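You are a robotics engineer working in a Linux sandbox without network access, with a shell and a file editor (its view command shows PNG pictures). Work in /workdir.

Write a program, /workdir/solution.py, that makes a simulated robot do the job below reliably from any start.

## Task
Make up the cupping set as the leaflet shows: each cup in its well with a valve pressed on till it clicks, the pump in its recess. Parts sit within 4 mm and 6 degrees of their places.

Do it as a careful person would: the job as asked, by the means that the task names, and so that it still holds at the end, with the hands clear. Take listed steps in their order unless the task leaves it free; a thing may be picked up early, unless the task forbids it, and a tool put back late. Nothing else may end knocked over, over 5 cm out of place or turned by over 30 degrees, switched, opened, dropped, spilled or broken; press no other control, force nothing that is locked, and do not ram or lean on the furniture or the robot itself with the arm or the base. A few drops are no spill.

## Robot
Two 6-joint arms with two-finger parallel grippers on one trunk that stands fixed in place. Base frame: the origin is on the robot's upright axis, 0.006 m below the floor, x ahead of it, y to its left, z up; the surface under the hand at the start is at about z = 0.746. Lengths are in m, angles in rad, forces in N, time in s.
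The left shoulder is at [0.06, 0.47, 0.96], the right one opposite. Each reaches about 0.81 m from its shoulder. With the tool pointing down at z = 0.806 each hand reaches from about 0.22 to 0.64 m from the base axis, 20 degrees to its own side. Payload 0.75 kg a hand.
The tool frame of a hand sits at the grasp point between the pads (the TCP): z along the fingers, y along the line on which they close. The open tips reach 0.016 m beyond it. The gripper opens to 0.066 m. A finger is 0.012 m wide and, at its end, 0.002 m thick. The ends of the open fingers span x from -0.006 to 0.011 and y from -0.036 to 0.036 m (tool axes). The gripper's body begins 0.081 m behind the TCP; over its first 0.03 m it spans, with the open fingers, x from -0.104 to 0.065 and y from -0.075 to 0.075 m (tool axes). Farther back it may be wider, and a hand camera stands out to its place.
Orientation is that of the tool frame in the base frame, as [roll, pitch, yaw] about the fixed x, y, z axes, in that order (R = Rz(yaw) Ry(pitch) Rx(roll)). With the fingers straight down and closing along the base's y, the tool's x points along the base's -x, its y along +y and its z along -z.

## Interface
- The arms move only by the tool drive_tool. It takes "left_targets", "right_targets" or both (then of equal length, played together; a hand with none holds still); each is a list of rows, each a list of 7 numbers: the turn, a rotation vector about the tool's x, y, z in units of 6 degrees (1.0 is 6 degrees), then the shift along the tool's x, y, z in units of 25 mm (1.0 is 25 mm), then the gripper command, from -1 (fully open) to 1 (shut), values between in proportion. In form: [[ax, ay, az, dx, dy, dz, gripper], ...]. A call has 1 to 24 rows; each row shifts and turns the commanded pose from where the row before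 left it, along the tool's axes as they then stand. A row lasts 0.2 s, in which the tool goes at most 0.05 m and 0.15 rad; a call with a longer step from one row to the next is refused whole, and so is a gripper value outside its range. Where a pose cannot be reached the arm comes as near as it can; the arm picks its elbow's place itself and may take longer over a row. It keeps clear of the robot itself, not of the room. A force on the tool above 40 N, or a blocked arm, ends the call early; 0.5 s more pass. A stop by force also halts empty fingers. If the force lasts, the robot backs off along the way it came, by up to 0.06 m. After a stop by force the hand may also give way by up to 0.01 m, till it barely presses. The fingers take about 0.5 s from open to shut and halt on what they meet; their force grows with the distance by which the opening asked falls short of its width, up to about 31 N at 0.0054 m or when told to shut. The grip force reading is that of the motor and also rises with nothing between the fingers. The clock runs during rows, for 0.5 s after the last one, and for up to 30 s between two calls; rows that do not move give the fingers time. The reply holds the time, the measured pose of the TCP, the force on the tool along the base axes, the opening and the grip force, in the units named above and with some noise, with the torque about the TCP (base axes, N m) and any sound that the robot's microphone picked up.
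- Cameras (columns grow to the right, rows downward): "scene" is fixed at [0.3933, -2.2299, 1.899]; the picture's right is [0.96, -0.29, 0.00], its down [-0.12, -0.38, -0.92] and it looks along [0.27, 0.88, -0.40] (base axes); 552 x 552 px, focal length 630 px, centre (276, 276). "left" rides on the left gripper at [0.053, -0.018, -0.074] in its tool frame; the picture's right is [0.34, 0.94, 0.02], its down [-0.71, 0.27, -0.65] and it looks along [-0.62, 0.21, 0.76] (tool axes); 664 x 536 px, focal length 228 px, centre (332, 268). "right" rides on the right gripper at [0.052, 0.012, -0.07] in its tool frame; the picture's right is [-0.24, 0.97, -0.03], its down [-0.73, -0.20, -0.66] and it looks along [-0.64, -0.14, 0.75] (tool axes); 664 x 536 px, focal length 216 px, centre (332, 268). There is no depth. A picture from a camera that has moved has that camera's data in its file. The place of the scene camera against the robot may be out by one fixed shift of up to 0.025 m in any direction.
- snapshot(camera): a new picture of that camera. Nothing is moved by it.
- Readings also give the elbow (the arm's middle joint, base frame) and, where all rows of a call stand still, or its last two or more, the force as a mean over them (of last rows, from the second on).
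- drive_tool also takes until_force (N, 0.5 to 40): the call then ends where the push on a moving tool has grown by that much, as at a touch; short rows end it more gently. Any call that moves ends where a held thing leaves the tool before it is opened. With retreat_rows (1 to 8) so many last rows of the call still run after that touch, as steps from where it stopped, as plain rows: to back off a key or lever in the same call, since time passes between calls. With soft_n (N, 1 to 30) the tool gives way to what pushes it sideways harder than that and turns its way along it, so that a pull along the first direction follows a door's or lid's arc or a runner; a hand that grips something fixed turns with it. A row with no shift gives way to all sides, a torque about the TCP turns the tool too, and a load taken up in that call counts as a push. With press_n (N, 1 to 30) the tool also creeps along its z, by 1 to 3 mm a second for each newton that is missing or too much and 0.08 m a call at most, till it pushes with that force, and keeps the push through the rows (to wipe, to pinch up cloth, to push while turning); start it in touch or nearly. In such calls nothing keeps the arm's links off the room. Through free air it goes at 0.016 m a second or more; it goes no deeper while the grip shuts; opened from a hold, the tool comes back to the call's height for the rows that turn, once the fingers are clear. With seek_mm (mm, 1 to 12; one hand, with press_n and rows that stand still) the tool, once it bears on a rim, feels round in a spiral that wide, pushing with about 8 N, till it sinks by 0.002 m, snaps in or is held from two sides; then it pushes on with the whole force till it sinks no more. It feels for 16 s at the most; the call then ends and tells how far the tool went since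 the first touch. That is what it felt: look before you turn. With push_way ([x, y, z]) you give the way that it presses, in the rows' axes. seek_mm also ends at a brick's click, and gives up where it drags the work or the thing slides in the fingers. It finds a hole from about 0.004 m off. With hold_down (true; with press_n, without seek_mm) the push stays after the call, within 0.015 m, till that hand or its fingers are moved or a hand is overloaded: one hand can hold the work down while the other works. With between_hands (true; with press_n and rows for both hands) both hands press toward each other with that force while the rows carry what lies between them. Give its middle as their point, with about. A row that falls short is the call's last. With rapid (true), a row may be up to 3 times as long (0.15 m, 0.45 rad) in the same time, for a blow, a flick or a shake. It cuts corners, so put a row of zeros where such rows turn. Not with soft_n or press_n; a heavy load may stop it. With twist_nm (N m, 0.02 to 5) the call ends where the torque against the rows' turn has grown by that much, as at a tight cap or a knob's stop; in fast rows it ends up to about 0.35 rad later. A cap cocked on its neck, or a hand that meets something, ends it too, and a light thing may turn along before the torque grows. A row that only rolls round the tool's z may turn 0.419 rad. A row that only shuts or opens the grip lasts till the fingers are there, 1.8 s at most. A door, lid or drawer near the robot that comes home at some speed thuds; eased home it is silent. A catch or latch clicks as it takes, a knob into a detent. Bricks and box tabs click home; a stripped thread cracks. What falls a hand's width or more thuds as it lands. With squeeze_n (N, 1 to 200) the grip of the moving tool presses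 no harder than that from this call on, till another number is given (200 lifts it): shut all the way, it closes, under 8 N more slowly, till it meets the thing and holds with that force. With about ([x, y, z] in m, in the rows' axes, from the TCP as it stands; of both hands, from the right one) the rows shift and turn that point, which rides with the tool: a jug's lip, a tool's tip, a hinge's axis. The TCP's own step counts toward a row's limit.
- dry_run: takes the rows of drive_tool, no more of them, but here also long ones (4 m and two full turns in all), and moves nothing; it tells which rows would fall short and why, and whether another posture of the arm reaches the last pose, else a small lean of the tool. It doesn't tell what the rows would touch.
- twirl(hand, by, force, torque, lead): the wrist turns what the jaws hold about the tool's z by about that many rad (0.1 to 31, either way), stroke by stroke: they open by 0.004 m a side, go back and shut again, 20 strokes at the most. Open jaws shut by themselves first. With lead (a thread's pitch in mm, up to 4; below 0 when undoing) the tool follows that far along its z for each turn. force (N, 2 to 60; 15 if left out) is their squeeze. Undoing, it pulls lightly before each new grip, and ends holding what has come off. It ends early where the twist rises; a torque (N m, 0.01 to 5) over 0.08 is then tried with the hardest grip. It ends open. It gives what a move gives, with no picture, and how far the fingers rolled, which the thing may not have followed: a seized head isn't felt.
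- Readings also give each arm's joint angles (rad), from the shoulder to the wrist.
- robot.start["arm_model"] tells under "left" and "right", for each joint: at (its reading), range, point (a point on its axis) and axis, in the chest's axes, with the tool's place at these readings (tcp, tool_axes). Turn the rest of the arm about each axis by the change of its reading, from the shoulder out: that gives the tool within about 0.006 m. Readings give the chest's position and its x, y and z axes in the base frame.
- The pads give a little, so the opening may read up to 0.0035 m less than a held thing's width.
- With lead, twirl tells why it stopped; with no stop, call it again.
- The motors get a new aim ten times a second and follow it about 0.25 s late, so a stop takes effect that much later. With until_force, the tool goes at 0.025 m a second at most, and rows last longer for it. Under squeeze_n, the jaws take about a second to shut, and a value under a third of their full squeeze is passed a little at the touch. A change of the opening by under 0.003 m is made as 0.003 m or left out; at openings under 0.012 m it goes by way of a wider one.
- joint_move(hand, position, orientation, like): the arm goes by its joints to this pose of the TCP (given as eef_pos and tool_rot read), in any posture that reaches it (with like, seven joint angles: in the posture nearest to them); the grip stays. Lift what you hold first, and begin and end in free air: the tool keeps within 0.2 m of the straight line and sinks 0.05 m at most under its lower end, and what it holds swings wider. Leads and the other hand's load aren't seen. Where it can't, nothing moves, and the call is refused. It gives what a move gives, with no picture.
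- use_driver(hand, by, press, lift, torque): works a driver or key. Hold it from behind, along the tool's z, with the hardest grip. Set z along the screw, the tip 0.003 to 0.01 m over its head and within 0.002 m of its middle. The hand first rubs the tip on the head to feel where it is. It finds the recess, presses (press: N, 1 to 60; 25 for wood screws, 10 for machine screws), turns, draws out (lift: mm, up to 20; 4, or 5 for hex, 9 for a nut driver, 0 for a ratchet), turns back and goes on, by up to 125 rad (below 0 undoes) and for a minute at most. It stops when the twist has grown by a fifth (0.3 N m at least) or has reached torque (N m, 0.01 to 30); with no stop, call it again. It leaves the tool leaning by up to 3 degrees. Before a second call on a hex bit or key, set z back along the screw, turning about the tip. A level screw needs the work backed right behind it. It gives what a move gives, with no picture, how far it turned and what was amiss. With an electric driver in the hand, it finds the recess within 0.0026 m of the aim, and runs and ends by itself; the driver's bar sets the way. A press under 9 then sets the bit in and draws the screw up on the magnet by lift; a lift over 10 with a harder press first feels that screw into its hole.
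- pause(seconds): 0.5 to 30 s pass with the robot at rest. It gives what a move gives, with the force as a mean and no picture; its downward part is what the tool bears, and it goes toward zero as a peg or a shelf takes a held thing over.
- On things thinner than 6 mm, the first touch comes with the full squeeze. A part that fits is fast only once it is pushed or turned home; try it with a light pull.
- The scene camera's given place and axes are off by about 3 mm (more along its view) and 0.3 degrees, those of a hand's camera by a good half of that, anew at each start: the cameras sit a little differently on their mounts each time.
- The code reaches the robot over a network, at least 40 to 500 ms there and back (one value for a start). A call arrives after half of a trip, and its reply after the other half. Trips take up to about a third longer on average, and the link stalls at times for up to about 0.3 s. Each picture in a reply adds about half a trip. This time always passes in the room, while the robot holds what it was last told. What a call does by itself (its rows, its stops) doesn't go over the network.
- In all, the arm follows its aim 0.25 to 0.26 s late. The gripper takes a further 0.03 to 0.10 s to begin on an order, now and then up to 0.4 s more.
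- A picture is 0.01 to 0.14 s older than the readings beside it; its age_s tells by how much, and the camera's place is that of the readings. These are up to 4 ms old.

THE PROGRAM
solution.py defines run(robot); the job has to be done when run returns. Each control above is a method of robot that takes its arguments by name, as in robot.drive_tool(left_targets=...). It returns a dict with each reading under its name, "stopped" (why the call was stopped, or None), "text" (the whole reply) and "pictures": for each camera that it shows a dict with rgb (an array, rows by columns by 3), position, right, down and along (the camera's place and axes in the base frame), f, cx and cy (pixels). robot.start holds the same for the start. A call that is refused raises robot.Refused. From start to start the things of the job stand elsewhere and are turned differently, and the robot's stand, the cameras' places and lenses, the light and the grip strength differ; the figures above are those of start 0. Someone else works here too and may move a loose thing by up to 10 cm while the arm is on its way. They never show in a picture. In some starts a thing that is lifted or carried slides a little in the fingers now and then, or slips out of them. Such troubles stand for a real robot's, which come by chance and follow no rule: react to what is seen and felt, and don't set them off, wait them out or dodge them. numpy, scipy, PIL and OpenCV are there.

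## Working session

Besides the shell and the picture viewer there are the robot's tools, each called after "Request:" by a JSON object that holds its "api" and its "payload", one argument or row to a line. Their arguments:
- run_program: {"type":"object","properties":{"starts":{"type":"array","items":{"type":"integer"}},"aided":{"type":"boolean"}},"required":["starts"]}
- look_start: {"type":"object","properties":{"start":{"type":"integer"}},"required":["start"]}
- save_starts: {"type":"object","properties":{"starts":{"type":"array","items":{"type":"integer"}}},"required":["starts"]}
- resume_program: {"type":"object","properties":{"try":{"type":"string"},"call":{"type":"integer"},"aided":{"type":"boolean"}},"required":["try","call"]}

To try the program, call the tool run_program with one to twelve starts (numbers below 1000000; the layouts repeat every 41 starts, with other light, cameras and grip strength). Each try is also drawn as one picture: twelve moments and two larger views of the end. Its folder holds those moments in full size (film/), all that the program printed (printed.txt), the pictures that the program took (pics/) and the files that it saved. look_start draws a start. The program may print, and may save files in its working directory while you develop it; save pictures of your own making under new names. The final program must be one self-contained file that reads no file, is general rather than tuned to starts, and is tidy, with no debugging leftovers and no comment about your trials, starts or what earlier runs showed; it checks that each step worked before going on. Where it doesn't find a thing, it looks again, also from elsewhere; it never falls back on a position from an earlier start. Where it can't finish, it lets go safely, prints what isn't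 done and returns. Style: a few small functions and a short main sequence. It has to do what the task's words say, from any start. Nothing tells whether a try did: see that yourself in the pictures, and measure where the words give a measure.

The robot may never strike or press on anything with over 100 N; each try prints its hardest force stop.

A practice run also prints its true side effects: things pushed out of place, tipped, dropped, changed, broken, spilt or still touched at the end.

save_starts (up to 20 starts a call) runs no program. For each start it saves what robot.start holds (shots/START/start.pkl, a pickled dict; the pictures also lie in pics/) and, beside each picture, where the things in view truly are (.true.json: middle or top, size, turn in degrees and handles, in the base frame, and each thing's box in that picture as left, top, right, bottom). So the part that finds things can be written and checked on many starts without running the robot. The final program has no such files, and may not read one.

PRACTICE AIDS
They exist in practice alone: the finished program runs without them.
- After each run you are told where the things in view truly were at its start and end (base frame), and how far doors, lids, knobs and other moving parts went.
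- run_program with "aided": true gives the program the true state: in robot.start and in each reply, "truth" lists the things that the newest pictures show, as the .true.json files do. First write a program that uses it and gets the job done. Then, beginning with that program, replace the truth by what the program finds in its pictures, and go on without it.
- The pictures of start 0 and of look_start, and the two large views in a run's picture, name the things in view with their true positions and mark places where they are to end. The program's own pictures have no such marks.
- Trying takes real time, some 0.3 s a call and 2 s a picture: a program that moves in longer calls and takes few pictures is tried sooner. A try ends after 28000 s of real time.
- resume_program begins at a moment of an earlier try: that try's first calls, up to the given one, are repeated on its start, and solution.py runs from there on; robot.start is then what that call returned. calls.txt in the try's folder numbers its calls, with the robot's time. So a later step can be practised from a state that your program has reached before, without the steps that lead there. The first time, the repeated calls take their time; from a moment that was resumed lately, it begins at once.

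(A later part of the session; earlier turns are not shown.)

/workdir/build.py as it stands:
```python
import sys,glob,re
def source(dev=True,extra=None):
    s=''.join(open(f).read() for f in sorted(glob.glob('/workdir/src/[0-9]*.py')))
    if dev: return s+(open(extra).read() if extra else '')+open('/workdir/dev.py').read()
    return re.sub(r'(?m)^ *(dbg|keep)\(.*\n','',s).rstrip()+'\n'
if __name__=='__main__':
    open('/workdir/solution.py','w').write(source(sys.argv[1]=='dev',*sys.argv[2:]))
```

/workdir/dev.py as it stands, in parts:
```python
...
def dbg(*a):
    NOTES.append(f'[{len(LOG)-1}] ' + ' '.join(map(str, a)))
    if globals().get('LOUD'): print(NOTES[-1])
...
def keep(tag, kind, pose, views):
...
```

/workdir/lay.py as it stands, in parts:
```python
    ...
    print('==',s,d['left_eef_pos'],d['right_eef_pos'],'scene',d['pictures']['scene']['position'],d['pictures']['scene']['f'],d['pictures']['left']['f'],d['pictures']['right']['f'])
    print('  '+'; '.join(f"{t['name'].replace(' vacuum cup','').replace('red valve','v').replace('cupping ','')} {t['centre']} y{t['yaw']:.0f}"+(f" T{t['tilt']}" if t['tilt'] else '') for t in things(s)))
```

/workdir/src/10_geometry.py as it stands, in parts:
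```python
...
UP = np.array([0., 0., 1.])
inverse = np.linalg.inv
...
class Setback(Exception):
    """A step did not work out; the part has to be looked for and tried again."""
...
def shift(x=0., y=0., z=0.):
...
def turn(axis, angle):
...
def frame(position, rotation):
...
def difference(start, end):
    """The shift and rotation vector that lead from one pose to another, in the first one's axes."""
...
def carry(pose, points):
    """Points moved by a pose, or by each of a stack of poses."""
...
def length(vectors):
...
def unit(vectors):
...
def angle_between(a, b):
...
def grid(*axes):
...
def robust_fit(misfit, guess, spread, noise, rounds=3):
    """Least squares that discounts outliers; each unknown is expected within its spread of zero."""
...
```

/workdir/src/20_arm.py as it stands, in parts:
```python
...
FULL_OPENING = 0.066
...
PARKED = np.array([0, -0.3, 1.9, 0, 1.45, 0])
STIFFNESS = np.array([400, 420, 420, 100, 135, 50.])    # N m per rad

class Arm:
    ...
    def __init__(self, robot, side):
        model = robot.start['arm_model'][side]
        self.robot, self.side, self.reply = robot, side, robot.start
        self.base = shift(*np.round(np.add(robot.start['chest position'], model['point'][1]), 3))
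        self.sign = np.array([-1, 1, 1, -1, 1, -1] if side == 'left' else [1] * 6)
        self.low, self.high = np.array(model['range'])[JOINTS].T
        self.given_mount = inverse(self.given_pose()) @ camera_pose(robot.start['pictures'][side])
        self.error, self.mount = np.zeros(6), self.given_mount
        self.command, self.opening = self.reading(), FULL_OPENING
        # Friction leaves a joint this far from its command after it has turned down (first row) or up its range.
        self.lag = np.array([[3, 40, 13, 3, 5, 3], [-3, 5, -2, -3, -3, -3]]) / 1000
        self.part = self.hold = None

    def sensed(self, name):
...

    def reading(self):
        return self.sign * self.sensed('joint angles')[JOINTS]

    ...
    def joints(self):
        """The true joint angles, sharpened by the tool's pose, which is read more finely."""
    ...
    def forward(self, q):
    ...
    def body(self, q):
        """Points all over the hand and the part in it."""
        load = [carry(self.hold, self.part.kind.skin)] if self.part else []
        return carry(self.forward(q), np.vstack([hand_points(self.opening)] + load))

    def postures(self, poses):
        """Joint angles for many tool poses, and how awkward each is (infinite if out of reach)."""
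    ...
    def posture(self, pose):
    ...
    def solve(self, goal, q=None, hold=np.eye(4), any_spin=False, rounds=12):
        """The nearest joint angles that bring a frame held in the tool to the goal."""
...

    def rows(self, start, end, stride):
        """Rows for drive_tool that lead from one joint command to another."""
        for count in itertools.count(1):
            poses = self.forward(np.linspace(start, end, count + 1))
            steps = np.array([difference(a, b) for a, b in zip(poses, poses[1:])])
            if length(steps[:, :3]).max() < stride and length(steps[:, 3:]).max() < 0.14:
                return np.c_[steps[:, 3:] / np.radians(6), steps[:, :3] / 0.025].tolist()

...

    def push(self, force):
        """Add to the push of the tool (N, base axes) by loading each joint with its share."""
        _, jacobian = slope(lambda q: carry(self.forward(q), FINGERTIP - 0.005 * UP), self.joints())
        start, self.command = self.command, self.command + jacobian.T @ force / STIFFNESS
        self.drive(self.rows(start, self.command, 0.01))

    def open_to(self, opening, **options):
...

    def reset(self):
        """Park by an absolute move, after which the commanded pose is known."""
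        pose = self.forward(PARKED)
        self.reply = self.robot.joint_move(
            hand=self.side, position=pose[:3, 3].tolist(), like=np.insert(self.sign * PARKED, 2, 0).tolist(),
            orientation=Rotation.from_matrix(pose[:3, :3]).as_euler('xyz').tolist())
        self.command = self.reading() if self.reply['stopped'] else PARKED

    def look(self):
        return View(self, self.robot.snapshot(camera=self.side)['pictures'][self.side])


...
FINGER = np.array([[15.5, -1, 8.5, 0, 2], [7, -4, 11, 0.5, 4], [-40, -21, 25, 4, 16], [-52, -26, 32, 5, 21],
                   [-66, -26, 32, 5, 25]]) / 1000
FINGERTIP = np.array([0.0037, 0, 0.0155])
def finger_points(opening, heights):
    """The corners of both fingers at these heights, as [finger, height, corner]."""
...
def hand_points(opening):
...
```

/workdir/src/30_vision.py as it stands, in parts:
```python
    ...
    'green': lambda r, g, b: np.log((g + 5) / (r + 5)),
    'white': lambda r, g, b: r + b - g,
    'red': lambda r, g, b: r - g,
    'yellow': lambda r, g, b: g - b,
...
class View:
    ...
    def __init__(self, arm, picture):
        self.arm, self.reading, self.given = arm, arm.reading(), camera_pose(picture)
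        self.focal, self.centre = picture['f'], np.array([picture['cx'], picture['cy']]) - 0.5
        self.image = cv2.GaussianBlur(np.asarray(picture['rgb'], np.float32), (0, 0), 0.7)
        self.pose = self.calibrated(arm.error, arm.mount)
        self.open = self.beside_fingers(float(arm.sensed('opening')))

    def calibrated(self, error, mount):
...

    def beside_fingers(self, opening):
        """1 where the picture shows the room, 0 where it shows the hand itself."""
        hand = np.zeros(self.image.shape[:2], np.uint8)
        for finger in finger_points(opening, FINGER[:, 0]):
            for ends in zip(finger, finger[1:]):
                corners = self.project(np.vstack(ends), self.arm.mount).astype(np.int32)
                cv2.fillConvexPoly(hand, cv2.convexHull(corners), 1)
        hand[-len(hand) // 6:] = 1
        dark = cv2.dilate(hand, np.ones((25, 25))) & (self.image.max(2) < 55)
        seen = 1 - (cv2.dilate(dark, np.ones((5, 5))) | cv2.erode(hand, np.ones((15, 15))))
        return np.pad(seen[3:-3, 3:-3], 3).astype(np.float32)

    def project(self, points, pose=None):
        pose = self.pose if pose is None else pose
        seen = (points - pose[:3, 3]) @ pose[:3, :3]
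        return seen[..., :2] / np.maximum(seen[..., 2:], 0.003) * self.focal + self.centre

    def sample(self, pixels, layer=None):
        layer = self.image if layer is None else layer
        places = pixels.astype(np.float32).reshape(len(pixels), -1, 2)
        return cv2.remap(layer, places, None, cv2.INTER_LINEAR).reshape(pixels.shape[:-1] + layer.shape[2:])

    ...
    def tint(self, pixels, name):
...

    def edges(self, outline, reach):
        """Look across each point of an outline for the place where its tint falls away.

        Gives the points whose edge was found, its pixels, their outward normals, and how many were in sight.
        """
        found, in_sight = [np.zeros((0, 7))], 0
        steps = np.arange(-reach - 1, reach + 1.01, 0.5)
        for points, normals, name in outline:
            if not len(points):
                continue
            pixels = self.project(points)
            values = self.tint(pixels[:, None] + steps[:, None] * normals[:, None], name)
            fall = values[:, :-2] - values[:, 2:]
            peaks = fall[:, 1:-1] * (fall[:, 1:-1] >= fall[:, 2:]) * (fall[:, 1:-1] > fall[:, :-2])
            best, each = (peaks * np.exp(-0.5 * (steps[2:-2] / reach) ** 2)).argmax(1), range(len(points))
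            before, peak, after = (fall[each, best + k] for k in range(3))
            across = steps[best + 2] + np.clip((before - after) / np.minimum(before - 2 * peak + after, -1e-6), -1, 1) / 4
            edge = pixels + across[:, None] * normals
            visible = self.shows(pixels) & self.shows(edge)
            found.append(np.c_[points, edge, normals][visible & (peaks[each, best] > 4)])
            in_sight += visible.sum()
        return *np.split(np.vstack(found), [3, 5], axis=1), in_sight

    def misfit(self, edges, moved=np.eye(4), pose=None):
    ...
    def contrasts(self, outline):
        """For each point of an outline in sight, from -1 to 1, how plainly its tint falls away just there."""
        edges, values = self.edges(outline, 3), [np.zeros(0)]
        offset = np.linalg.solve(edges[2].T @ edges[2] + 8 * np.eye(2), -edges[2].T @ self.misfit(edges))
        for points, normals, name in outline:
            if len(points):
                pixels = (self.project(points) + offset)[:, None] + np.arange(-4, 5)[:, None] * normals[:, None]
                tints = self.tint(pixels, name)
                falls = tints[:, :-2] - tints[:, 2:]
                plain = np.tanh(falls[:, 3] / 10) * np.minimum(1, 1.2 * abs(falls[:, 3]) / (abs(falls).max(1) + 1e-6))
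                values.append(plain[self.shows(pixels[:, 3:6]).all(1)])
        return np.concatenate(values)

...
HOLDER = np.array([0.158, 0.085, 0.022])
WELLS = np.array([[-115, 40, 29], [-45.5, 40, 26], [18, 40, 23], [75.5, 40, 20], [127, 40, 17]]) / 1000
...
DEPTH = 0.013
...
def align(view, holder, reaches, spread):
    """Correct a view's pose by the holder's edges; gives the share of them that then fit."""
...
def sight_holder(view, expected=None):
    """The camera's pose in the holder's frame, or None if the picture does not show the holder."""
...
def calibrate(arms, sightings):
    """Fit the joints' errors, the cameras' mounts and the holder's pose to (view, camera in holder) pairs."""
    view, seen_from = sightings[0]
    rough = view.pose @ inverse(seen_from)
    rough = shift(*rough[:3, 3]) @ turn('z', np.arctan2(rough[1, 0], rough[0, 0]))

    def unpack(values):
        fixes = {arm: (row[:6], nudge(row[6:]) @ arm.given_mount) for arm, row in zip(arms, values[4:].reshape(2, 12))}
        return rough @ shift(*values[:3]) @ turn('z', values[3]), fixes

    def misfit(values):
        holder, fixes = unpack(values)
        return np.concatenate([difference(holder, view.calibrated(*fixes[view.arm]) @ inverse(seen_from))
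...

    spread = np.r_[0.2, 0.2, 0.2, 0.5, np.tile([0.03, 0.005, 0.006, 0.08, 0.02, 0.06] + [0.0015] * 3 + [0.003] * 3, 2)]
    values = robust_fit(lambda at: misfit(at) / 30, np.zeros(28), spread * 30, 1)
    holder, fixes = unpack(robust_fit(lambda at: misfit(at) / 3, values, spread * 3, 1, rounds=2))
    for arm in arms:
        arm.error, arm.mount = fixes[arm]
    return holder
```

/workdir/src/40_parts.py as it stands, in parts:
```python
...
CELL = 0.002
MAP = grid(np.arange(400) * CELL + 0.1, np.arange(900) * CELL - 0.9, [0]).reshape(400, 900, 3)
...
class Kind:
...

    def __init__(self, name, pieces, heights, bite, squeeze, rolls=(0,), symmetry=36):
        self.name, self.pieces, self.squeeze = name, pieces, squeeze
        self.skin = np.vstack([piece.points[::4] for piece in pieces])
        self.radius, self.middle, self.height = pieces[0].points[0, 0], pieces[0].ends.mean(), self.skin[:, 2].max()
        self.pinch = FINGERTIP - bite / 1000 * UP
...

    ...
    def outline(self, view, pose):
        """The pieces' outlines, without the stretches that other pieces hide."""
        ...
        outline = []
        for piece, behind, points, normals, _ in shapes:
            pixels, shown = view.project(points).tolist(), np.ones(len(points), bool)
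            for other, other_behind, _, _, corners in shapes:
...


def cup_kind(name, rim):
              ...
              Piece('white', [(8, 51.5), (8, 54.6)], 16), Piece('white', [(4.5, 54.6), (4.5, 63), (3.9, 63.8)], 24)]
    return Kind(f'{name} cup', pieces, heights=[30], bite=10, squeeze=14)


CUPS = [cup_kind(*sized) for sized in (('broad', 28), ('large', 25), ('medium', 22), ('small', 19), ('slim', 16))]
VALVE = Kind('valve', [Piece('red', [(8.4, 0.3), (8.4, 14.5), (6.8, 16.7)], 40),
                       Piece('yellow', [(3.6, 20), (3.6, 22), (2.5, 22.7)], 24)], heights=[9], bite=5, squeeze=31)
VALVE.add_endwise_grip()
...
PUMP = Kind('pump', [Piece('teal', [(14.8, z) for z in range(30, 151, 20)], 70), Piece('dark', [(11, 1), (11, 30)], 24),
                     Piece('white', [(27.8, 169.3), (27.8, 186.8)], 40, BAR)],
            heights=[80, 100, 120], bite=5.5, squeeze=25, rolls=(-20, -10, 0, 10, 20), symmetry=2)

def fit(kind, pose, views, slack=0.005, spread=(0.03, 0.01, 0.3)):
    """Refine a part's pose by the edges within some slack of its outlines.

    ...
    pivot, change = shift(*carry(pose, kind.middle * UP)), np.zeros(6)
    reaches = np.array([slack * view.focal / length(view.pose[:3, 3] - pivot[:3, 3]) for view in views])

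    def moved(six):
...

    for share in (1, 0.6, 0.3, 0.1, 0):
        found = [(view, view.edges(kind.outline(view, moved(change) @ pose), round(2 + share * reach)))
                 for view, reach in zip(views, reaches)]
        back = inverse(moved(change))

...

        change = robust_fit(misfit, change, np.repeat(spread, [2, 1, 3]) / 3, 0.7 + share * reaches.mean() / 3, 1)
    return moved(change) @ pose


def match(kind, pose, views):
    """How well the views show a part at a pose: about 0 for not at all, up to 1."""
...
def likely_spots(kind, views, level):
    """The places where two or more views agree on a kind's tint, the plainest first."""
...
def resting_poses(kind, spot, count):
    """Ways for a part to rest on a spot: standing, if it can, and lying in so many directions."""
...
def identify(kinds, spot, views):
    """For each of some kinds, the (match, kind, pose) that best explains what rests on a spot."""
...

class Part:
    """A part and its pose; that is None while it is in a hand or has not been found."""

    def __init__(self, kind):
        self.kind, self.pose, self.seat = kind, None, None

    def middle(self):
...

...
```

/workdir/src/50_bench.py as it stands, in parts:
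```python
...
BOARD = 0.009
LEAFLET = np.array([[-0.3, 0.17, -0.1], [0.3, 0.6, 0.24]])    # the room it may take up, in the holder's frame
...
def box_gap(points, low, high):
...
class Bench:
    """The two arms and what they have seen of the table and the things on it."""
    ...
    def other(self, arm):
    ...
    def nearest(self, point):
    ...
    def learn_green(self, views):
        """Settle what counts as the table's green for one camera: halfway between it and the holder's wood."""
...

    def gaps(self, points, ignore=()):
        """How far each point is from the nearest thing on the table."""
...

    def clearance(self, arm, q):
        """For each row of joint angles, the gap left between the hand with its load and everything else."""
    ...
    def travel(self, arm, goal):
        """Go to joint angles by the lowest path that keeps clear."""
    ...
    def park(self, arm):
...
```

```bash
cd /workdir && python3 - <<'EOF'
def edit(p,*pairs):
    s=open(p).read()
    for a,b in pairs:
        if isinstance(a,tuple): i=s.index(a[0]);j=s.index(a[1],i) if a[1] else len(s);s=s[:i]+b+s[j:]
        else:
            assert a in s,(p,a);s=s.replace(a,b)
    open(p,'w').write(s)
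import inspect
open('ed.py','w').write('''def edit(p,*pairs):
    import glob
    p=glob.glob(f'/workdir/src/{p}_*.py')[0] if isinstance(p,int) else p
    s=open(p).read()
    for a,b in pairs:
        if isinstance(a,tuple): i=s.index(a[0]);j=s.index(a[1],i) if a[1] else len(s);s=s[:i]+b+s[j:]
        else:
            assert a in s,(p,a);s=s.replace(a,b)
    open(p,'w').write(s)
''')
from ed import edit
edit(20,
("STIFFNESS = ","JITTER = np.array([1.3, 1.5, 2.2, 6, 4, 6]) / 1000      # how far each joint scatters about its aim\nSTIFFNESS = "),
("        self.part = self.hold = None\n","        self.part, self.hold, self.heard = None, None, ''\n"),
(("    def rows(self","    def push(self"),'''    def rows(self, start, end, stride, ease=()):
        """Rows for drive_tool that lead from one joint command to another; ease splits the last of them."""
        for count in itertools.count(1):
            shares = np.r_[np.arange(count), count - np.array(ease), count] / count
            poses = self.forward(start + shares[:, None] * (end - start))
            steps = np.array([difference(a, b) for a, b in zip(poses, poses[1:])])
            if length(steps[:, :3]).max() < stride and length(steps[:, 3:]).max() < 0.14:
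                return np.c_[steps[:, 3:] / np.radians(6), steps[:, :3] / 0.025].tolist()

    def drive(self, rows, **options):
        grip = float(np.clip(1 - 2 * self.opening / FULL_OPENING, -1, 1))
        for at in range(0, len(rows), 24):
            targets = [row + [grip] for row in rows[at:at + 24]]
            self.reply = self.robot.drive_tool(**{f'{self.side}_targets': targets}, **options)
            self.heard += self.reply.get('heard') or ''
            if self.reply['stopped']:
                self.command = self.reading()
                raise Setback(self.reply['stopped'])

    def move(self, *waypoints, stride=0.035):
        """Go through joint angles, each joint commanded beyond its aim by what its friction holds it back."""
        rows, here = [], self.joints()
        for goal in waypoints:
            moving, rising = abs(goal - here) > 0.5 * JITTER, (goal > here).astype(int)
            lead = -self.error - self.lag[rising, range(6)]
            taut, end = (np.clip(np.where(moving, q + lead, self.command), self.low + 0.003, self.high - 0.003)
                         for q in (here, goal))
            rows += self.rows(self.command, taut, 0.045) + self.rows(taut, end, stride, (0.45, 0.15))
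            self.command, here = end, goal
        self.drive(rows + [[0] * 6])
        surprise = moving * (self.joints() - here)
        if abs(here[4]) < 0.5:
            surprise[[3, 5]] = (surprise[3] + surprise[5]) / 2
        if abs(surprise).max() > 0.08:
            raise Setback(f'the {self.side} arm fell short of its aim')
        self.lag[rising, range(6)] += 0.9 * surprise - 0.65 * np.clip(surprise, -1.5 * JITTER, 1.5 * JITTER)

    def place(self, goal, hold=np.eye(4), any_spin=False, within=0.001, tries=1, stride=0.01):
        """Bring a frame held in the tool to the goal, correcting by the readings; gives what it is still off."""
        for _ in range(tries):
            self.move(self.solve(goal, hold=hold, any_spin=any_spin), stride=stride)
            off = (self.pose() @ hold - goal)[:3, 3]
            if length(off * [1, 1, 0.5]) < within:
                break
        return off

    def lift(self, height):
        self.move(self.solve(shift(z=height) @ self.pose()), stride=0.015)

'''),
(("    def reset(self","    def look(self"),'''    def reset(self, q):
        """Go to joint readings by an absolute move, after which the commanded pose is known."""
        pose = self.forward(q)
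        self.reply = self.robot.joint_move(
            hand=self.side, position=pose[:3, 3].tolist(), like=np.insert(self.sign * q, 2, 0).tolist(),
            orientation=Rotation.from_matrix(pose[:3, :3]).as_euler('xyz').tolist())
        self.command = self.reading() if self.reply['stopped'] else q

'''))
edit(30,
("        self.open = self.beside_fingers(float(arm.sensed('opening')))\n",'''        self.open, self.lowest = np.zeros(self.image.shape[:2], np.float32), 0
        self.open[3:-len(self.open) // 6, 3:-3] = 1
        self.hide_fingers(arm, arm.mount)
'''),
(("    def beside_fingers(","    def project(self"),'''    def hide_fingers(self, arm, seen_from):
        """Take an arm's fingers out of the open part of the picture, given the camera's pose in that tool's frame."""
        hand = np.zeros(self.open.shape, np.uint8)
        for finger in finger_points(float(arm.sensed('opening')), FINGER[:, 0]):
            for ends in zip(finger, finger[1:]):
                cv2.fillConvexPoly(hand, cv2.convexHull(self.project(np.vstack(ends), seen_from).astype(np.int32)), 1)
        black = cv2.dilate(hand, np.ones((25, 25))) & (self.image.max(2) < 55) & (np.ptp(self.image, axis=2) < 25)
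        self.open[cv2.dilate(black, np.ones((5, 5))) | cv2.erode(hand, np.ones((15, 15))) > 0] = 0

'''),
('''            values = self.tint(pixels[:, None] + steps[:, None] * normals[:, None], name)
            fall = values[:, :-2] - values[:, 2:]
''','''            fall = self.falls(pixels[:, None] + steps[:, None] * normals[:, None], name)
'''),
("    def edges(self",'''    def falls(self, pixels, name):
        """How much a tint falls over two steps along rows of pixels. White may be lighter or darker than its setting."""
        if name == 'white':
            colours = self.sample(pixels)
            return length(colours[:, :-2] - colours[:, 2:])
        tints = self.tint(pixels, name)
        return tints[:, :-2] - tints[:, 2:]

    def edges(self'''),
("    'white': lambda r, g, b: r + b - g,\n",""),
('''                pixels = (self.project(points) + offset)[:, None] + np.arange(-4, 5)[:, None] * normals[:, None]
                tints = self.tint(pixels, name)
                falls = tints[:, :-2] - tints[:, 2:]
''','''                steps = np.arange(-4, 5)[:, None] * max(1, 0.0008 * self.scale(points[0]))
                pixels = (self.project(points) + offset)[:, None] + steps * normals[:, None]
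                falls = self.falls(pixels, name)
'''),
("    def sample(self",'''    def scale(self, point):
        """Pixels per metre at a point."""
        return self.focal / length(point - self.pose[:3, 3])

    def sample(self'''),
(("    values = robust_fit(lambda at: misfit(at) / 30",None),'''    values = robust_fit(lambda at: misfit(at) / 30, np.zeros(28), spread * 30, 1)
    values = robust_fit(lambda at: misfit(at) / 3, values, spread * 3, 1, rounds=2)
    holder, fixes = unpack(values)
    for arm in arms:
        arm.error, arm.mount = fixes[arm]
    return holder, abs(misfit(values)).reshape(-1, 6).max(1) < 8


'''),
('''to (view, camera in holder) pairs."""''','''to (view, camera in holder) pairs.

    Gives the holder's pose and which of the sightings agree with it.
    """'''))
edit(40,
("def __init__(self, name, pieces, heights,","def __init__(self, name, pieces, radius, heights,"),
("pieces[0].points[0, 0], pieces[0]","radius / 1000, pieces[0]"),
("pieces, heights=[30], bite=10","pieces, rim, heights=[30], bite=10"),
("24)], heights=[9], bite=5, squeeze=31","24)], 8.5, heights=[9], bite=5, squeeze=31"),
("heights=[80, 100, 120], bite=5.5","15, heights=[80, 100, 120], bite=5"),
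("np.ones(len(points), bool)","points[:, 2] > view.lowest"),
("np.array([slack * view.focal / length(view.pose[:3, 3] - pivot[:3, 3]) for view in views])","np.array([view.scale(pivot[:3, 3]) for view in views])"),
("    reaches = np.array","    scales = np.array"),
('''        found = [(view, view.edges(kind.outline(view, moved(change) @ pose), round(2 + share * reach)))
''','''        reaches = np.round(1.5 + (0.0006 + share * slack) * scales)
        found = [(view, view.edges(kind.outline(view, moved(change) @ pose), reach))
'''),("0.7 + share * reaches.mean() / 3","reaches.mean() / 3"),
('''    """A part and its pose; that is None while it is in a hand or has not been found."""''','''    """A part with its pose (None while it is in a hand or not found) and, once it is in place, its seat."""'''),
("self.kind, self.pose, self.seat = kind, None, None","self.kind, self.pose, self.seat, self.last_seen, self.failures = kind, None, None, None, 0"),
("class Part:",'''class Seat:
    """Where a part belongs, in the holder's frame, and how deep it slides in to get there."""

    def __init__(self, kind, pose, depth, under=None):
        self.kind, self.pose, self.depth, self.under = kind, pose, depth, under
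        self.name = f'the valve on the {under.kind.name}' if under else f'the {kind.name}'


COLLAR = 0.0546
CUP_SEATS = [Seat(cup, shift(*well[:2], -DEPTH), DEPTH) for cup, well in zip(CUPS, WELLS)]
VALVE_SEATS = [Seat(VALVE, seat.pose @ shift(z=COLLAR), 0.0095, seat) for seat in CUP_SEATS]
PUMP_SEAT = Seat(PUMP, shift(-0.0925, -0.044, 0.002) @ turn('y', np.pi / 2), DEPTH)


class Part:'''))
edit(50,
(("    def gaps(self","    def clearance("),'''    def part_in(self, seat):
        return next((part for part in self.parts if part.seat is seat), None)

    def part_gaps(self, points, ignore=None):
        """How far each point is from the nearest part or the leaflet."""
        return np.min([box_gap(carry(inverse(self.holder), points), *LEAFLET)]
                      + [part.gaps(points) for part in self.parts if part.pose is not None and part is not ignore], 0)

    def gaps(self, points, ignore=None):
        """How far each point is from the table and whatever is on it."""
        local, height = carry(inverse(self.holder), points), points[..., 2] - self.table()
        cells = np.moveaxis(points[..., :2] - MAP[0, 0, :2], -1, 0) / CELL
        room = ndimage.map_coordinates(self.room, cells, order=1) - CELL
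        return np.min([height, np.maximum(room, height - BOARD), box_gap(local, -HOLDER, HOLDER * [1, 1, 0]),
                       self.part_gaps(points, ignore)], 0)

'''))
EOF
cat > src/60_plan.py <<'EOF'
# ---------------------------------------------------------------- planning

PLAY = 0.008    # how much wider than a part the fingers open
Plan = collections.namedtuple('Plan', 'cost part arm width pick place seat')


def squared(arm, pose):
    """The same pose of a round part, spun so that its y axis is level and, if it stands, across the arm's reach."""
    z = pose[:3, 2]
    y = unit(np.cross(z, (pose - arm.base)[:3, 3] * [1, 1, 0] if z[2] > 0.7 else -UP))
    return frame(pose[:3, 3], np.c_[np.cross(y, z), y, z])


def let_go_pose(bench, seat):
    """Where a part is let go; the pump a little high, as the fingers do not fit into its recess."""
    return shift(z=0.005 * (seat is PUMP_SEAT)) @ bench.holder @ seat.pose


def tool_costs(bench, arm, part, tools, width, rough=False):
    """How awkward and cramped each of some tool poses is around a part. A rough cost heeds only the table."""
    costs, downward = np.full(tools.shape[:-2], np.inf), (tools[..., 2, 2] < -0.25) & (abs(tools[..., 2, 1]) < 0.6)
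    costs[downward] = arm.postures(tools[downward])[1] + 3 * tools[downward][:, 2, 1] ** 2
    costs[costs > 4] = np.inf
    hand = hand_points(width + PLAY)
    hand = hand[ConvexHull(hand).vertices] if rough else hand
    points = carry(tools[np.isfinite(costs)], hand)
    gaps = points[..., 2] - bench.table() if rough else bench.gaps(points, part)
    ease = (gaps / (0.003 + 0.12 * (FINGERTIP[2] - hand[:, 2]))).min(-1)
    costs[np.isfinite(costs)] += np.where(ease > 0.1, 2 * np.maximum(0, 1 - ease) ** 2, np.inf)
    return costs


def grip_costs(bench, part, pose, rough=False):
    """For each arm, the cost of each grip on a part at a pose, and the tool's best pose for it."""
    kind, table = part.kind, {}
    for arm in bench.arms:
        tools = squared(arm, pose) @ kind.spins @ kind.grips[:, None]
        costs = np.vstack([tool_costs(bench, arm, part, tools[kind.widths == width], width, rough)
                           for width in np.unique(kind.widths)])
        best = range(len(costs)), costs.argmin(1)
        table[arm] = costs[best] + kind.drawbacks, tools[best]
    return table


def best_leg(part, starts, stops, seat=None):
    """The cheapest way for one grip to take a part from one pose to another, given the grip costs at both."""
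    legs = []
    for arm in starts:
        costs = starts[arm][0] + stops[arm][0] + (part.kind.seating_drawbacks if seat else 0.4)
        grip = costs.argmin()
        legs.append(Plan(costs[grip], part, arm, part.kind.widths[grip], starts[arm][1][grip], stops[arm][1][grip], seat))
    return min(legs, key=first)


def spare_poses(bench, part):
    """Poses in which a part can be put down on the bare table, within easy reach of both arms or of one."""
    kind, spots = part.kind, MAP[::20, ::20][bench.room[::20, ::20] > 0.045] + (bench.table() + 0.001) * UP
    spots = spots[bench.part_gaps(spots + 0.02 * UP, part) > 0.05]
    reaches = np.array([length(spots - arm.base[:3, 3]) for arm in bench.arms])
    for_both, for_one = reaches.max(0), abs(reaches - 0.5) + 0.5 * length(spots - bench.holder[:3, 3])
    spots = spots[np.union1d(np.argsort(for_both)[:16], np.argsort(for_one)[:, :4])]
    return [pose for spot in spots for pose in resting_poses(kind, spot, 12)
            if bench.gaps(carry(pose, kind.skin) + 0.004 * UP, part).min() > 0.002]


def plan_move(bench, parts, seat):
    """The best move of one of some parts: straight to a seat, or to a spot from where another grip gets it there."""
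    def by_way_of(pose, rough):
        stops = grip_costs(bench, part, pose, rough)
        leg = best_leg(part, picks[part], stops)
        return leg._replace(cost=leg.cost + best_leg(part, stops, ends, seat).cost)

    def lowest(table):
        return min(costs.min() for costs, _ in table.values())

    picks = {part: grip_costs(bench, part, part.pose) for part in parts}
    ends = grip_costs(bench, parts[0], let_go_pose(bench, seat))
    plans = [best_leg(part, picks[part], ends, seat) for part in parts]
    for part in sorted(parts, key=lambda part: lowest(picks[part])):
        if min(plans, key=first).cost > lowest(picks[part]) + lowest(ends) + 1.2:
            poses = sorted(spare_poses(bench, part), key=lambda pose: by_way_of(pose, True).cost)
            plans += [by_way_of(pose, False) for pose in poses[:4] + poses[4:40:6]]
    return min(plans, key=first)


EOF
cat > src/70_find.py <<'EOF'
# ---------------------------------------------------------------- finding things

def spot_holder(bench):
    """Sweep the table from on high until a camera shows the holder; gives that arm."""
    for swing, arm in itertools.product((0.8, 0.25, 1.2, -0.3, 0.55, 0), bench.arms):
        arm.move(PARKED + [swing * arm.sign[0], 0.15, -0.2, 0, -0.35, 0])
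        view = arm.look()
        seen_from = sight_holder(view)
        if seen_from is not None:
            bench.holder, _ = calibrate(bench.arms, [(view, seen_from)])
            return arm
        arm.move(PARKED)
    raise Setback('the holder is not in sight')


def find_holder(bench):
    """Locate the holder and calibrate both arms on it."""
    finder = spot_holder(bench)
    for distance in (0.3, 0.26, 0.34):
        sightings = []
        for arm in (finder, bench.other(finder)):
            bench.park(bench.other(arm))
            for wish in ((0, 1, 0), (-1, 1.1, 1.4), (0, 1.5, 0), (1, 1.1, -1.4), (0.5, 0.7, 0), (-0.75, 0.7, 0)):
                view = bench.view(arm, bench.holder[:3, 3], distance, *wish)
                seen_from = sight_holder(view, bench.holder)
                if seen_from is not None:
                    sightings.append((view, seen_from))
                    bench.holder, agree = calibrate(bench.arms, sightings)
        views = {arm: [view for view, _ in sightings if view.arm is arm] for arm in bench.arms}
        dbg('holder', len(sightings), agree.sum(), bench.holder[:3, 3] * 1000, [arm.error * 1000 for arm in bench.arms])
        if min(map(len, views.values())) >= 3 and (~agree).sum() <= 1:
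            for view, seen_from in sightings:
                view.pose = bench.holder @ seen_from
            for arm in bench.arms:
                bench.learn_green(views[arm])
            return
    raise Setback('the looks at the holder do not agree')


def follow_holder(bench, arm):
    """Find the holder again with a free hand, in case it has been moved."""
    for wish in ((0, 1.1), (-0.7, 0.9), (0.7, 0.9)):
        view = bench.view(arm, bench.holder[:3, 3], 0.32, *wish)
        seen_from = sight_holder(view, bench.holder)
        if seen_from is not None:
            x, y, *_, yaw = difference(bench.holder, view.pose @ inverse(seen_from))
            bench.holder = bench.holder @ shift(x, y) @ turn('z', yaw)
            dbg('holder moved', x, y, yaw)
            for part in bench.parts:
                part.pose = bench.holder @ part.seat.pose if part.seat else part.pose
            return


def recognise(bench, parts, views):
    """Give each of some parts of one family the pose in which the views show it, or None."""
    kinds, options = list(dict.fromkeys(part.kind for part in parts)), []
    for part in parts:
        part.pose = None
    spots = likely_spots(kinds[len(kinds) // 2], views, bench.table() + BOARD)
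    for spot in spots[bench.part_gaps(spots) > 0][:len(parts) + 3]:
        on_holder = (abs(carry(inverse(bench.holder), spot)) < HOLDER)[:2].all()
        options += identify(kinds, np.r_[spot[:2], bench.table() + (0.018 if on_holder else 0.006)], views)
    for score, kind, pose in sorted(options, key=first, reverse=True):
        waiting = [part for part in parts if part.kind is kind and part.pose is None]
        if score > 0.68 and waiting and bench.part_gaps(carry(pose, [kind.middle * UP])) > 0.003:
            waiting[0].pose = pose
            dbg('found', kind.name, round(score, 2), pose[:3, 3] * 1000, pose[:3, 2].round(2).tolist())


def seek(bench, parts, near):
    """Look for some parts, first near a point and then wherever they have been looked for least."""
    families = [[part for part in parts if part.kind in kinds] for kinds in (CUPS, [PUMP], [VALVE])]
    targets = np.vstack([near, carry(bench.holder, grid(np.arange(-0.55, 0.6, 0.1), np.arange(-0.2, 0.2, 0.09), [0]))])
    remoteness, views = length(targets - near), []
    for _ in range(8):
        target = targets[remoteness.argmin()]
        remoteness += 0.3 * np.exp(-(length(targets - target) / 0.11) ** 2)
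        arm = bench.nearest(target)
        bench.park(bench.other(arm))
        views += [bench.view(arm, target, 0.27, around, 1.15, -around) for around in (-1, 1)]
        for family in families:
            if any(part.pose is None for part in family):
                recognise(bench, family, views)
        if all(part.pose is not None for part in parts):
            return


def refine(part, views, slack):
    """Update a part's pose from close views; it is lost if they do not show it."""
    pose, part.last_seen = fit(part.kind, part.pose, views, slack), part.middle()
    scores = [match(part.kind, pose, chosen) for chosen in (views, views[-1:])]
    dbg('refine', part.kind.name, np.round(scores, 2).tolist(), (pose - part.pose)[:3, 3] * 1000, pose[:3, 2].round(2).tolist())
    keep('refine', part.kind, pose, views)
    part.pose = pose if scores[0] > 0.5 and scores[1] > 0.35 else None
    if part.pose is None:
        raise Setback(f'the {part.kind.name} is not where it was expected')
    if pose[2, 2] > 0.994:
        part.pose = fit(part.kind, shift(*pose[:3, 3]), views, 0.002, (0.01, 0.01, 1e-4))


def offset(pose, goal):
    """How far a part is from a goal: sideways, upward, and in the angle of its axis."""
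    off = (pose - goal)[:3, 3]
    return np.array([length(off[:2]), off[2], angle_between(pose[:3, 2], goal[:3, 2])])


def register(bench, views):
    """Line views up with the holder where it shows well enough; tells whether it did in any."""
    lined_up = False
    for view in views:
        rough, view.lowest = view.pose, bench.holder[2, 3]
        for reaches in ((6, 4, 3, 2), (18, 12, 8, 5, 3, 2)):
            share = align(view, bench.holder, reaches, (0.001, 0.002))
            dbg('register', view.arm.side, round(share, 2), (view.pose @ inverse(rough) @ bench.holder - bench.holder)[:3, 3] * 1000)
            if share > 0.45:
                lined_up = True
                break
            view.pose = rough
    return lined_up


def confirm(bench, part, seat, views):
    """Take a part as seated if the views show it in its seat."""
    part.seat, part.pose = None, bench.holder @ seat.pose
    refine(part, views, 0.003)
    dbg('CONFIRM', seat.name, offset(part.pose, bench.holder @ seat.pose) * [1000, 1000, 57])
    if (abs(offset(part.pose, bench.holder @ seat.pose)) > [0.004, 0.003, 0.1 if part.kind is not VALVE else 0.3]).any():
        raise Setback(f'{seat.name} is not in place')
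    part.seat = seat


EOF
cat > src/80_job.py <<'EOF'
# ---------------------------------------------------------------- handling

def pick(bench, plan, views):
    """Take a part with the planned grip, after a last look at it from above."""
    arm, part, grip = plan.arm, plan.part, inverse(squared(plan.arm, plan.part.pose)) @ plan.pick
    bench.park(bench.other(arm))
    bench.travel(arm, arm.posture(shift(z=0.05) @ plan.pick))
    refine(part, views + [arm.look()], 0.003)
    tool, arm.opening = squared(arm, part.pose) @ grip, plan.width + PLAY
    arm.place(shift(z=0.012 + part.kind.radius) @ tool, within=0.0015, tries=2, stride=0.02)
    arm.place(tool, within=0.0012, tries=2)
    dbg('at pick', (arm.pose() - tool)[:3, 3] * 1000, arm.sensed('force'))
    arm.open_to(0, squeeze_n=part.kind.squeeze)
    dbg('shut', arm.sensed('opening'), plan.width, arm.sensed('grasp_force'))
    arm.hold, part.pose = inverse(grip), None
    if not -0.0045 < arm.sensed('opening') - plan.width < 0.002:
        arm.open_to(float(arm.sensed('opening')) + PLAY)
        raise Setback(f'the fingers did not close on the {part.kind.name}')
    arm.part = part
    arm.lift(0.05)


def release(arm):
    """Let go of the held part and lift the hand off it."""
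    part, arm.part = arm.part, None
    part.pose = arm.pose() @ arm.hold
    arm.open_to(float(arm.sensed('opening')) + PLAY + 0.003)
    arm.lift(0.035 + part.kind.radius)
    arm.opening = FULL_OPENING


def measure_hold(arm, views, correction=np.eye(4)):
    """See how the part lies in the fingers, where it may have slid or swung."""
    kind, tool, options = arm.part.kind, correction @ arm.pose(), []
    for swing, slack in ((0, 0.003), (0, 0.008), (0.35, 0.006), (-0.35, 0.006), (0.8, 0.006), (-0.8, 0.006)):
        guess = tool @ shift(*kind.pinch) @ turn('y', swing) @ shift(*-kind.pinch) @ arm.hold
        pose = fit(kind, guess, views, slack, (0.006, 0.006, 0.3))
        options.append((match(kind, pose, views) - 10 * slack, pose))
        if options[-1][0] > 0.65:
            break
    score, pose = max(options, key=first)
    dbg('held', [round(match(kind, pose, [v]), 2) for v in views], len(options), (pose - tool @ arm.hold)[:3, 3] * 1000, np.degrees(pose - tool @ arm.hold)[:3, 2], arm.sensed('opening'))
    keep('held', kind, pose, views)
    if score < 0.25:
        raise Setback(f'the {kind.name} does not show in the fingers')
    arm.hold = inverse(tool) @ pose


def set_down(bench, arm, tool):
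    """Put the held part on the table, with the tool at about this pose."""
    goal = tool @ arm.hold
    bench.travel(arm, arm.posture(shift(z=0.03) @ tool))
    with contextlib.suppress(Setback):
        measure_hold(arm, [arm.look()])
    tool = goal @ inverse(arm.hold)
    lowest = carry(tool, hand_points(arm.sensed('opening') + PLAY))[:, 2].min() - bench.table()
    off = arm.place(shift(z=max(0, 0.001 - lowest)) @ tool, within=0.0015, tries=2)
    dbg('set down', off * 1000, lowest, arm.sensed('force'))
    release(arm)


def aim_at(bench, arm, seat):
    """Look at the held part and its seat with both cameras; gives the part's goal as the arm reckons."""
    views = [arm.look(), bench.other(arm).look()]
    rough, goal = views[0].pose, let_go_pose(bench, seat)
    views[1].hide_fingers(arm, inverse(arm.pose()) @ views[1].pose)
    if not register(bench, views):
        follow_holder(bench, bench.other(arm))
        raise Setback('the holder is not where it was')
    correction = views[0].pose @ inverse(rough)
    if seat.under:
        cup = bench.part_in(seat.under)
        cup.pose = fit(cup.kind, bench.holder @ seat.under.pose, views, 0.002, (0.004, 0.002, 0.02))
        dbg('cup', [round(match(cup.kind, cup.pose, [v]), 2) for v in views], (cup.pose - bench.holder @ seat.under.pose)[:3, 3] * 1000)
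        keep('cup', cup.kind, cup.pose, views)
        goal = shift(*carry(cup.pose, COLLAR * UP))
    measure_hold(arm, views, correction)
    held, goal = arm.pose() @ arm.hold, inverse(correction) @ goal
    across = carry(inverse(goal), goal[:3, 3] + held[:3, 0])
    spin = np.arctan2(across[1], across[0])
    return goal @ turn('z', np.pi * round(spin / np.pi) if seat is PUMP_SEAT else spin)


def press(arm):
    """Push the held valve down, harder and harder until it clicks, and ease off again."""
    slack = arm.command
    for _ in range(14):
        if arm.clicked() or arm.sensed('force')[2] > 33:
            break
        arm.push(-4.5 * UP)
    dbg('pressed', _, arm.sensed('force'), arm.heard)
    arm.drive(arm.rows(arm.command, slack, 0.01))
    arm.command = slack
    return arm.clicked()


def slide_in(bench, arm, seat):
    """Lower the held part into or onto its seat, lifting it and aiming anew whenever it catches."""
    def lower_to(height, **options):
        return arm.place(shift(z=height) @ aim, arm.hold, seat is not PUMP_SEAT, **options)[2]

    aim, arm.heard = aim_at(bench, arm, seat), ''
    for _ in range(8):
        if tool_costs(bench, arm, arm.part, (aim @ inverse(arm.hold))[None], arm.sensed('opening'), True) == np.inf:
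            break
        roughly_there = (offset(arm.pose() @ arm.hold, aim) < [0.004, 0.03, 0.1]).all()
        lower_to(seat.depth + 0.002, within=0.0006, tries=3)
        if roughly_there:
            dbg('above', (arm.pose() @ arm.hold - aim)[:3, 3] * 1000, arm.joints().round(2).tolist())
            if lower_to(seat.depth - 0.004, stride=0.003) < 0.0025:
                dbg('entered', (arm.pose() @ arm.hold - aim)[:3, 3] * 1000, arm.sensed('force'))
                lower_to(0, stride=0.003)
            dbg('lowered', (arm.pose() @ arm.hold - aim)[:3, 3] * 1000, arm.sensed('force'))
        aim = aim_at(bench, arm, seat)
        dbg('offset', offset(arm.pose() @ arm.hold, aim) * [1000, 1000, 57])
        if (offset(arm.pose() @ arm.hold, aim) < [0.004, 0.005, 0.2]).all() or arm.clicked():
            if not seat.under or press(arm):
                return
        if roughly_there:
            dbg('CAUGHT')
            arm.lift(seat.depth + 0.005 - offset(arm.pose() @ arm.hold, aim)[1])
            aim = aim_at(bench, arm, seat)
    raise Setback(f'{seat.name} does not go in')


def put_in(bench, plan):
    """Carry the held part to its seat while the other hand watches, let go, and check it."""
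    arm, seat, watcher = plan.arm, plan.seat, bench.other(plan.arm)
    bench.travel(arm, arm.posture(shift(z=seat.depth + 0.025) @ plan.place))
    with contextlib.suppress(Setback):
        goal = plan.place @ arm.hold
        measure_hold(arm, [arm.look()])
    arm.place(shift(z=seat.depth + 0.007) @ goal, arm.hold, seat is not PUMP_SEAT)
    bench.view(watcher, carry(goal, seat.kind.middle * UP), 0.15 + 0.4 * seat.kind.height, 0, 0.5)
    slide_in(bench, arm, seat)
    release(arm)
    arm.open_to(FULL_OPENING)
    views = [arm.look(), watcher.look()]
    register(bench, views)
    confirm(bench, plan.part, seat, views)


def recover(bench):
    """After a setback: raise both hands, and put down whatever one of them still holds."""
    for arm in bench.arms:
        if arm.part and arm.sensed('opening') < 1.2 * arm.part.kind.radius:
            arm.part.last_seen, arm.part = np.r_[arm.pose()[:2, 3], bench.table()], None
        if bench.clearance(arm, arm.joints()) < 0.02:
            arm.lift(0.05)
        arm.reset(arm.reading())
        arm.opening = 0 if arm.part else FULL_OPENING
    for arm in bench.arms:
        if arm.part:
            bench.park(bench.other(arm))
            tools = (np.array(spare_poses(bench, arm.part))[:, None] @ arm.part.kind.spins @ inverse(arm.hold))
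            tools = (shift(z=0.004) @ tools).reshape(-1, 4, 4)
            tools = tools[np.argsort(tool_costs(bench, arm, arm.part, tools, arm.sensed('opening'), True))[:200]]
            best = tools[tool_costs(bench, arm, arm.part, tools, arm.sensed('opening')).argmin()]
            set_down(bench, arm, shift(z=-0.004) @ best)


# ---------------------------------------------------------------- the job

def advance(bench, seat):
    """Bring a part one move nearer to a seat."""
    loose = [part for part in bench.parts if not part.seat and part.kind in (CUPS if seat.kind in CUPS else [seat.kind])]
    lost = [part for part in loose if part.pose is None]
    if lost:
        seek(bench, loose if seat.kind in CUPS and lost[0].failures > 1 else lost, lost[0].last_seen)
    parts = [part for part in loose if part.kind is seat.kind and part.pose is not None]
    if not parts:
        raise Setback(f'no {seat.kind.name} is in sight')
    plan = plan_move(bench, [part for part in parts if part.failures == min(part.failures for part in parts)], seat)
    part, looker = plan.part, plan.arm if plan.cost < np.inf else bench.nearest(plan.part.middle())
    part.failures += 1
    bench.park(bench.other(looker))
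    views = [bench.view(looker, part.middle(), 0.15 + 0.5 * part.kind.height, around, 1.1, -around) for around in (-1, 1)]
    refine(part, views, 0.008)
    plan = plan_move(bench, [part], seat)
    dbg('PLAN', seat.name, round(plan.cost, 2), plan.arm.side, 'final' if plan.seat else 'relay', plan.width, 'tilts', [round(np.degrees(np.arccos(-t[2, 2])) * -np.sign(t[2, 0])) for t in (plan.pick, plan.place)], plan.pick[:3, 3] * 1000, plan.place[:3, 3] * 1000)
    if plan.cost == np.inf:
        raise Setback(f'there is no way to grip the {part.kind.name}')
    pick(bench, plan, views)
    if plan.seat:
        put_in(bench, plan)
    else:
        set_down(bench, plan.arm, plan.place)
    part.failures -= 1


def fill(bench, seats):
    """Fill some seats, those first that are hardest to reach; one that gives trouble waits for the others."""
    def remoteness(seat):
        place = carry(bench.holder, seat.pose[:3, 3])
        return length(place - bench.nearest(place).base[:3, 3])

    setbacks = dict.fromkeys(seats, 0)
    for _ in range(4 * len(seats) + 4):
        waiting = [seat for seat in seats if not bench.part_in(seat) and setbacks[seat] < 5
                   and (not seat.under or bench.part_in(seat.under))]
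        if not waiting:
            return
        seat = min(waiting, key=lambda seat: setbacks[seat] // 2 - remoteness(seat))
        try:
            advance(bench, seat)
        except Setback as setback:
            print(f'Trying again: {setback}.')
            dbg('SETBACK', setback)
            setbacks[seat] += 1
            recover(bench)


def run(robot):
    bench = Bench(robot)
    for arm in bench.arms:
        arm.reset(PARKED)
    find_holder(bench)
    for parts, side in ((bench.parts[5:], 0.33), (bench.parts[:5], -0.32)):
        for part in parts:
            part.last_seen = carry(bench.holder, [side, 0, 0])
        seek(bench, parts, parts[0].last_seen)
    for seats in (CUP_SEATS, VALVE_SEATS, [PUMP_SEAT]):
        fill(bench, seats)
    for arm in bench.arms:
        bench.park(arm)
    undone = [seat.name for seat in CUP_SEATS + VALVE_SEATS + [PUMP_SEAT] if not bench.part_in(seat)]
    print('Not in place: ' + ', '.join(undone) if undone else 'The set is made up.')
EOF
python3 - <<'EOF'
from ed import edit
edit(20,("    def reading(self):",'''    def clicked(self):
        return 'snap' in self.heard or 'click' in self.heard

    def reading(self):'''),
("np.vstack([hand_points(self.opening)] + load)","np.vstack([hand_points(max(self.opening, self.sensed('opening')))] + load)"))
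edit('/workdir/dev.py',("' '.join(map(str, a)))","' '.join(' '.join(map(str, a)).replace('np.float64', '').replace('array', '').split()))"))
EOF
python3 build.py dev && python3 -c "import solution" && python3 t2.py 008_start3 008_start27 | sed 's/ vacuum cup//; s/cupping //' | awk '/^valve/{printf "%s ", $2; next} {print}' | cut -c1-70
```

```text
Traceback (most recent call last):
  File "/workdir/t2.py", line 19, in <module>
    for a in b.arms:a.reset()
                    ~~~~~~~^^
TypeError: Arm.reset() missing 1 required positional argument: 'q'
```

Request:
{"api": "run_program", "payload": {
  "starts": [12,3],
  "aided": true
}}

```text
start 12: the program ran to its end; ended at 176 s after 74 calls; force stops 0; side effects: vac small is still touched; picture: runs/011_start12/film.png
truly, at the start (base frame, m): cupping holder middle [0.506, 0.072, 0.759], turned -89.0 degrees; broad vacuum cup middle [0.501, 0.363, 0.789], turned -31.0 degrees; large vacuum cup middle [0.446, 0.42, 0.789], turned -83.0 degrees; medium vacuum cup middle [0.507, 0.451, 0.789], turned -156.0 degrees; small vacuum cup middle [0.522, 0.272, 0.789], turned 179.0 degrees; slim vacuum cup middle [0.423, 0.481, 0.789], turned -33.0 degrees; hand pump middle [0.513, -0.244, 0.772], turned -80.0 degrees; red valve middle [0.445, -0.144, 0.768], turned 92.0 degrees; red valve middle [0.446, -0.192, 0.768], turned 92.0 degrees; red valve middle [0.551, -0.346, 0.765], turned 54.0 degrees; red valve middle [0.555, -0.123, 0.765], turned -170.0 degrees; red valve middle [0.502, -0.382, 0.756], turned -84.0 degrees; vacuum cup board middle [0.475, 0.386, 0.752], turned -88.0 degrees; valve board middle [0.496, -0.238, 0.752], turned -88.0 degrees
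truly, at the end (base frame, m): cupping holder middle [0.506, 0.072, 0.759], turned -89.0 degrees; broad vacuum cup middle [0.501, 0.363, 0.789], turned -31.0 degrees; small vacuum cup middle [0.546, -0.004, 0.824], turned 157.0 degrees; hand pump middle [0.513, -0.244, 0.772], turned -80.0 degrees; red valve middle [0.445, -0.144, 0.768], turned 92.0 degrees; red valve middle [0.446, -0.192, 0.768], turned 92.0 degrees; red valve middle [0.551, -0.346, 0.765], turned 54.0 degrees; red valve middle [0.555, -0.123, 0.765], turned -170.0 degrees; red valve middle [0.502, -0.382, 0.756], turned -84.0 degrees; valve board middle [0.496, -0.238, 0.752], turned -88.0 degrees; cupping set leaflet middle [0.919, 0.127, 0.88], turned -82.0 degrees; vacuum cup board middle [0.475, 0.386, 0.752], turned -88.0 degrees
Traceback (most recent call last):
  File "solution.py", line 1341, in run
    _run(Recorder(robot))
    ~~~~^^^^^^^^^^^^^^^^^
  File "solution.py", line 1303, in run
    fill(bench, seats)
    ~~~~^^^^^^^^^^^^^^
  File "solution.py", line 1285, in fill
    advance(bench, seat)
    ~~~~~~~^^^^^^^^^^^^^
  File "solution.py", line 1265, in advance
    put_in(bench, plan)
    ~~~~~~^^^^^^^^^^^^^
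  File "solution.py", line 1210, in put_in
    with contextlib.suppress(Setback):
         ^^^^^^^^^^
NameError: name 'contextlib' is not defined. Did you forget to import 'contextlib'?
cpu 11 calls 75

start 3: the program ran to its end; ended at 166 s after 69 calls; force stops 0; side effects: vac large is still touched; picture: runs/011_start3/film.png
truly, at the start (base frame, m): cupping holder middle [0.552, -0.043, 0.745], turned -98.0 degrees; broad vacuum cup middle [0.628, 0.268, 0.775], turned -97.0 degrees; large vacuum cup middle [0.533, 0.28, 0.775], turned -98.0 degrees; medium vacuum cup middle [0.652, 0.339, 0.775], turned 40.0 degrees; small vacuum cup middle [0.576, 0.171, 0.775], turned -130.0 degrees; hand pump middle [0.54, -0.401, 0.758], turned -162.0 degrees; red valve middle [0.454, -0.251, 0.754], turned 82.0 degrees; red valve middle [0.53, -0.215, 0.745], turned 75.0 degrees; red valve middle [0.436, -0.353, 0.754], turned 73.0 degrees; red valve middle [0.396, -0.409, 0.745], turned -75.0 degrees; red valve middle [0.439, -0.457, 0.752], turned -96.0 degrees; valve board middle [0.488, -0.352, 0.739], turned -98.0 degrees; vacuum cup board middle [0.577, 0.271, 0.739], turned -98.0 degrees
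truly, at the end (base frame, m): cupping holder middle [0.552, -0.043, 0.745], turned -98.0 degrees; broad vacuum cup middle [0.628, 0.268, 0.775], turned -97.0 degrees; large vacuum cup middle [0.596, -0.004, 0.804], turned -118.0 degrees; medium vacuum cup middle [0.652, 0.339, 0.775], turned 40.0 degrees; small vacuum cup middle [0.576, 0.171, 0.775], turned -130.0 degrees; slim vacuum cup middle [0.529, 0.371, 0.775], turned -23.0 degrees; hand pump middle [0.54, -0.401, 0.758], turned -162.0 degrees; red valve middle [0.454, -0.251, 0.754], turned 82.0 degrees; red valve middle [0.53, -0.215, 0.745], turned 75.0 degrees; red valve middle [0.436, -0.353, 0.754], turned 73.0 degrees; red valve middle [0.396, -0.409, 0.745], turned -75.0 degrees; red valve middle [0.439, -0.457, 0.752], turned -96.0 degrees; vacuum cup board middle [0.577, 0.271, 0.739], turned -98.0 degrees; valve board middle [0.488, -0.352, 0.739], turned -98.0 degrees; cupping set leaflet middle [0.922, -0.223, 0.867], turned -82.0 degrees
Traceback (most recent call last):
  File "solution.py", line 1341, in run
    _run(Recorder(robot))
    ~~~~^^^^^^^^^^^^^^^^^
  File "solution.py", line 1303, in run
    fill(bench, seats)
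    ~~~~^^^^^^^^^^^^^^
  File "solution.py", line 1285, in fill
    advance(bench, seat)
    ~~~~~~~^^^^^^^^^^^^^
  File "solution.py", line 1265, in advance
    put_in(bench, plan)
    ~~~~~~^^^^^^^^^^^^^
  File "solution.py", line 1210, in put_in
    with contextlib.suppress(Setback):
         ^^^^^^^^^^
NameError: name 'contextlib' is not defined. Did you forget to import 'contextlib'?
cpu 13 calls 70
```

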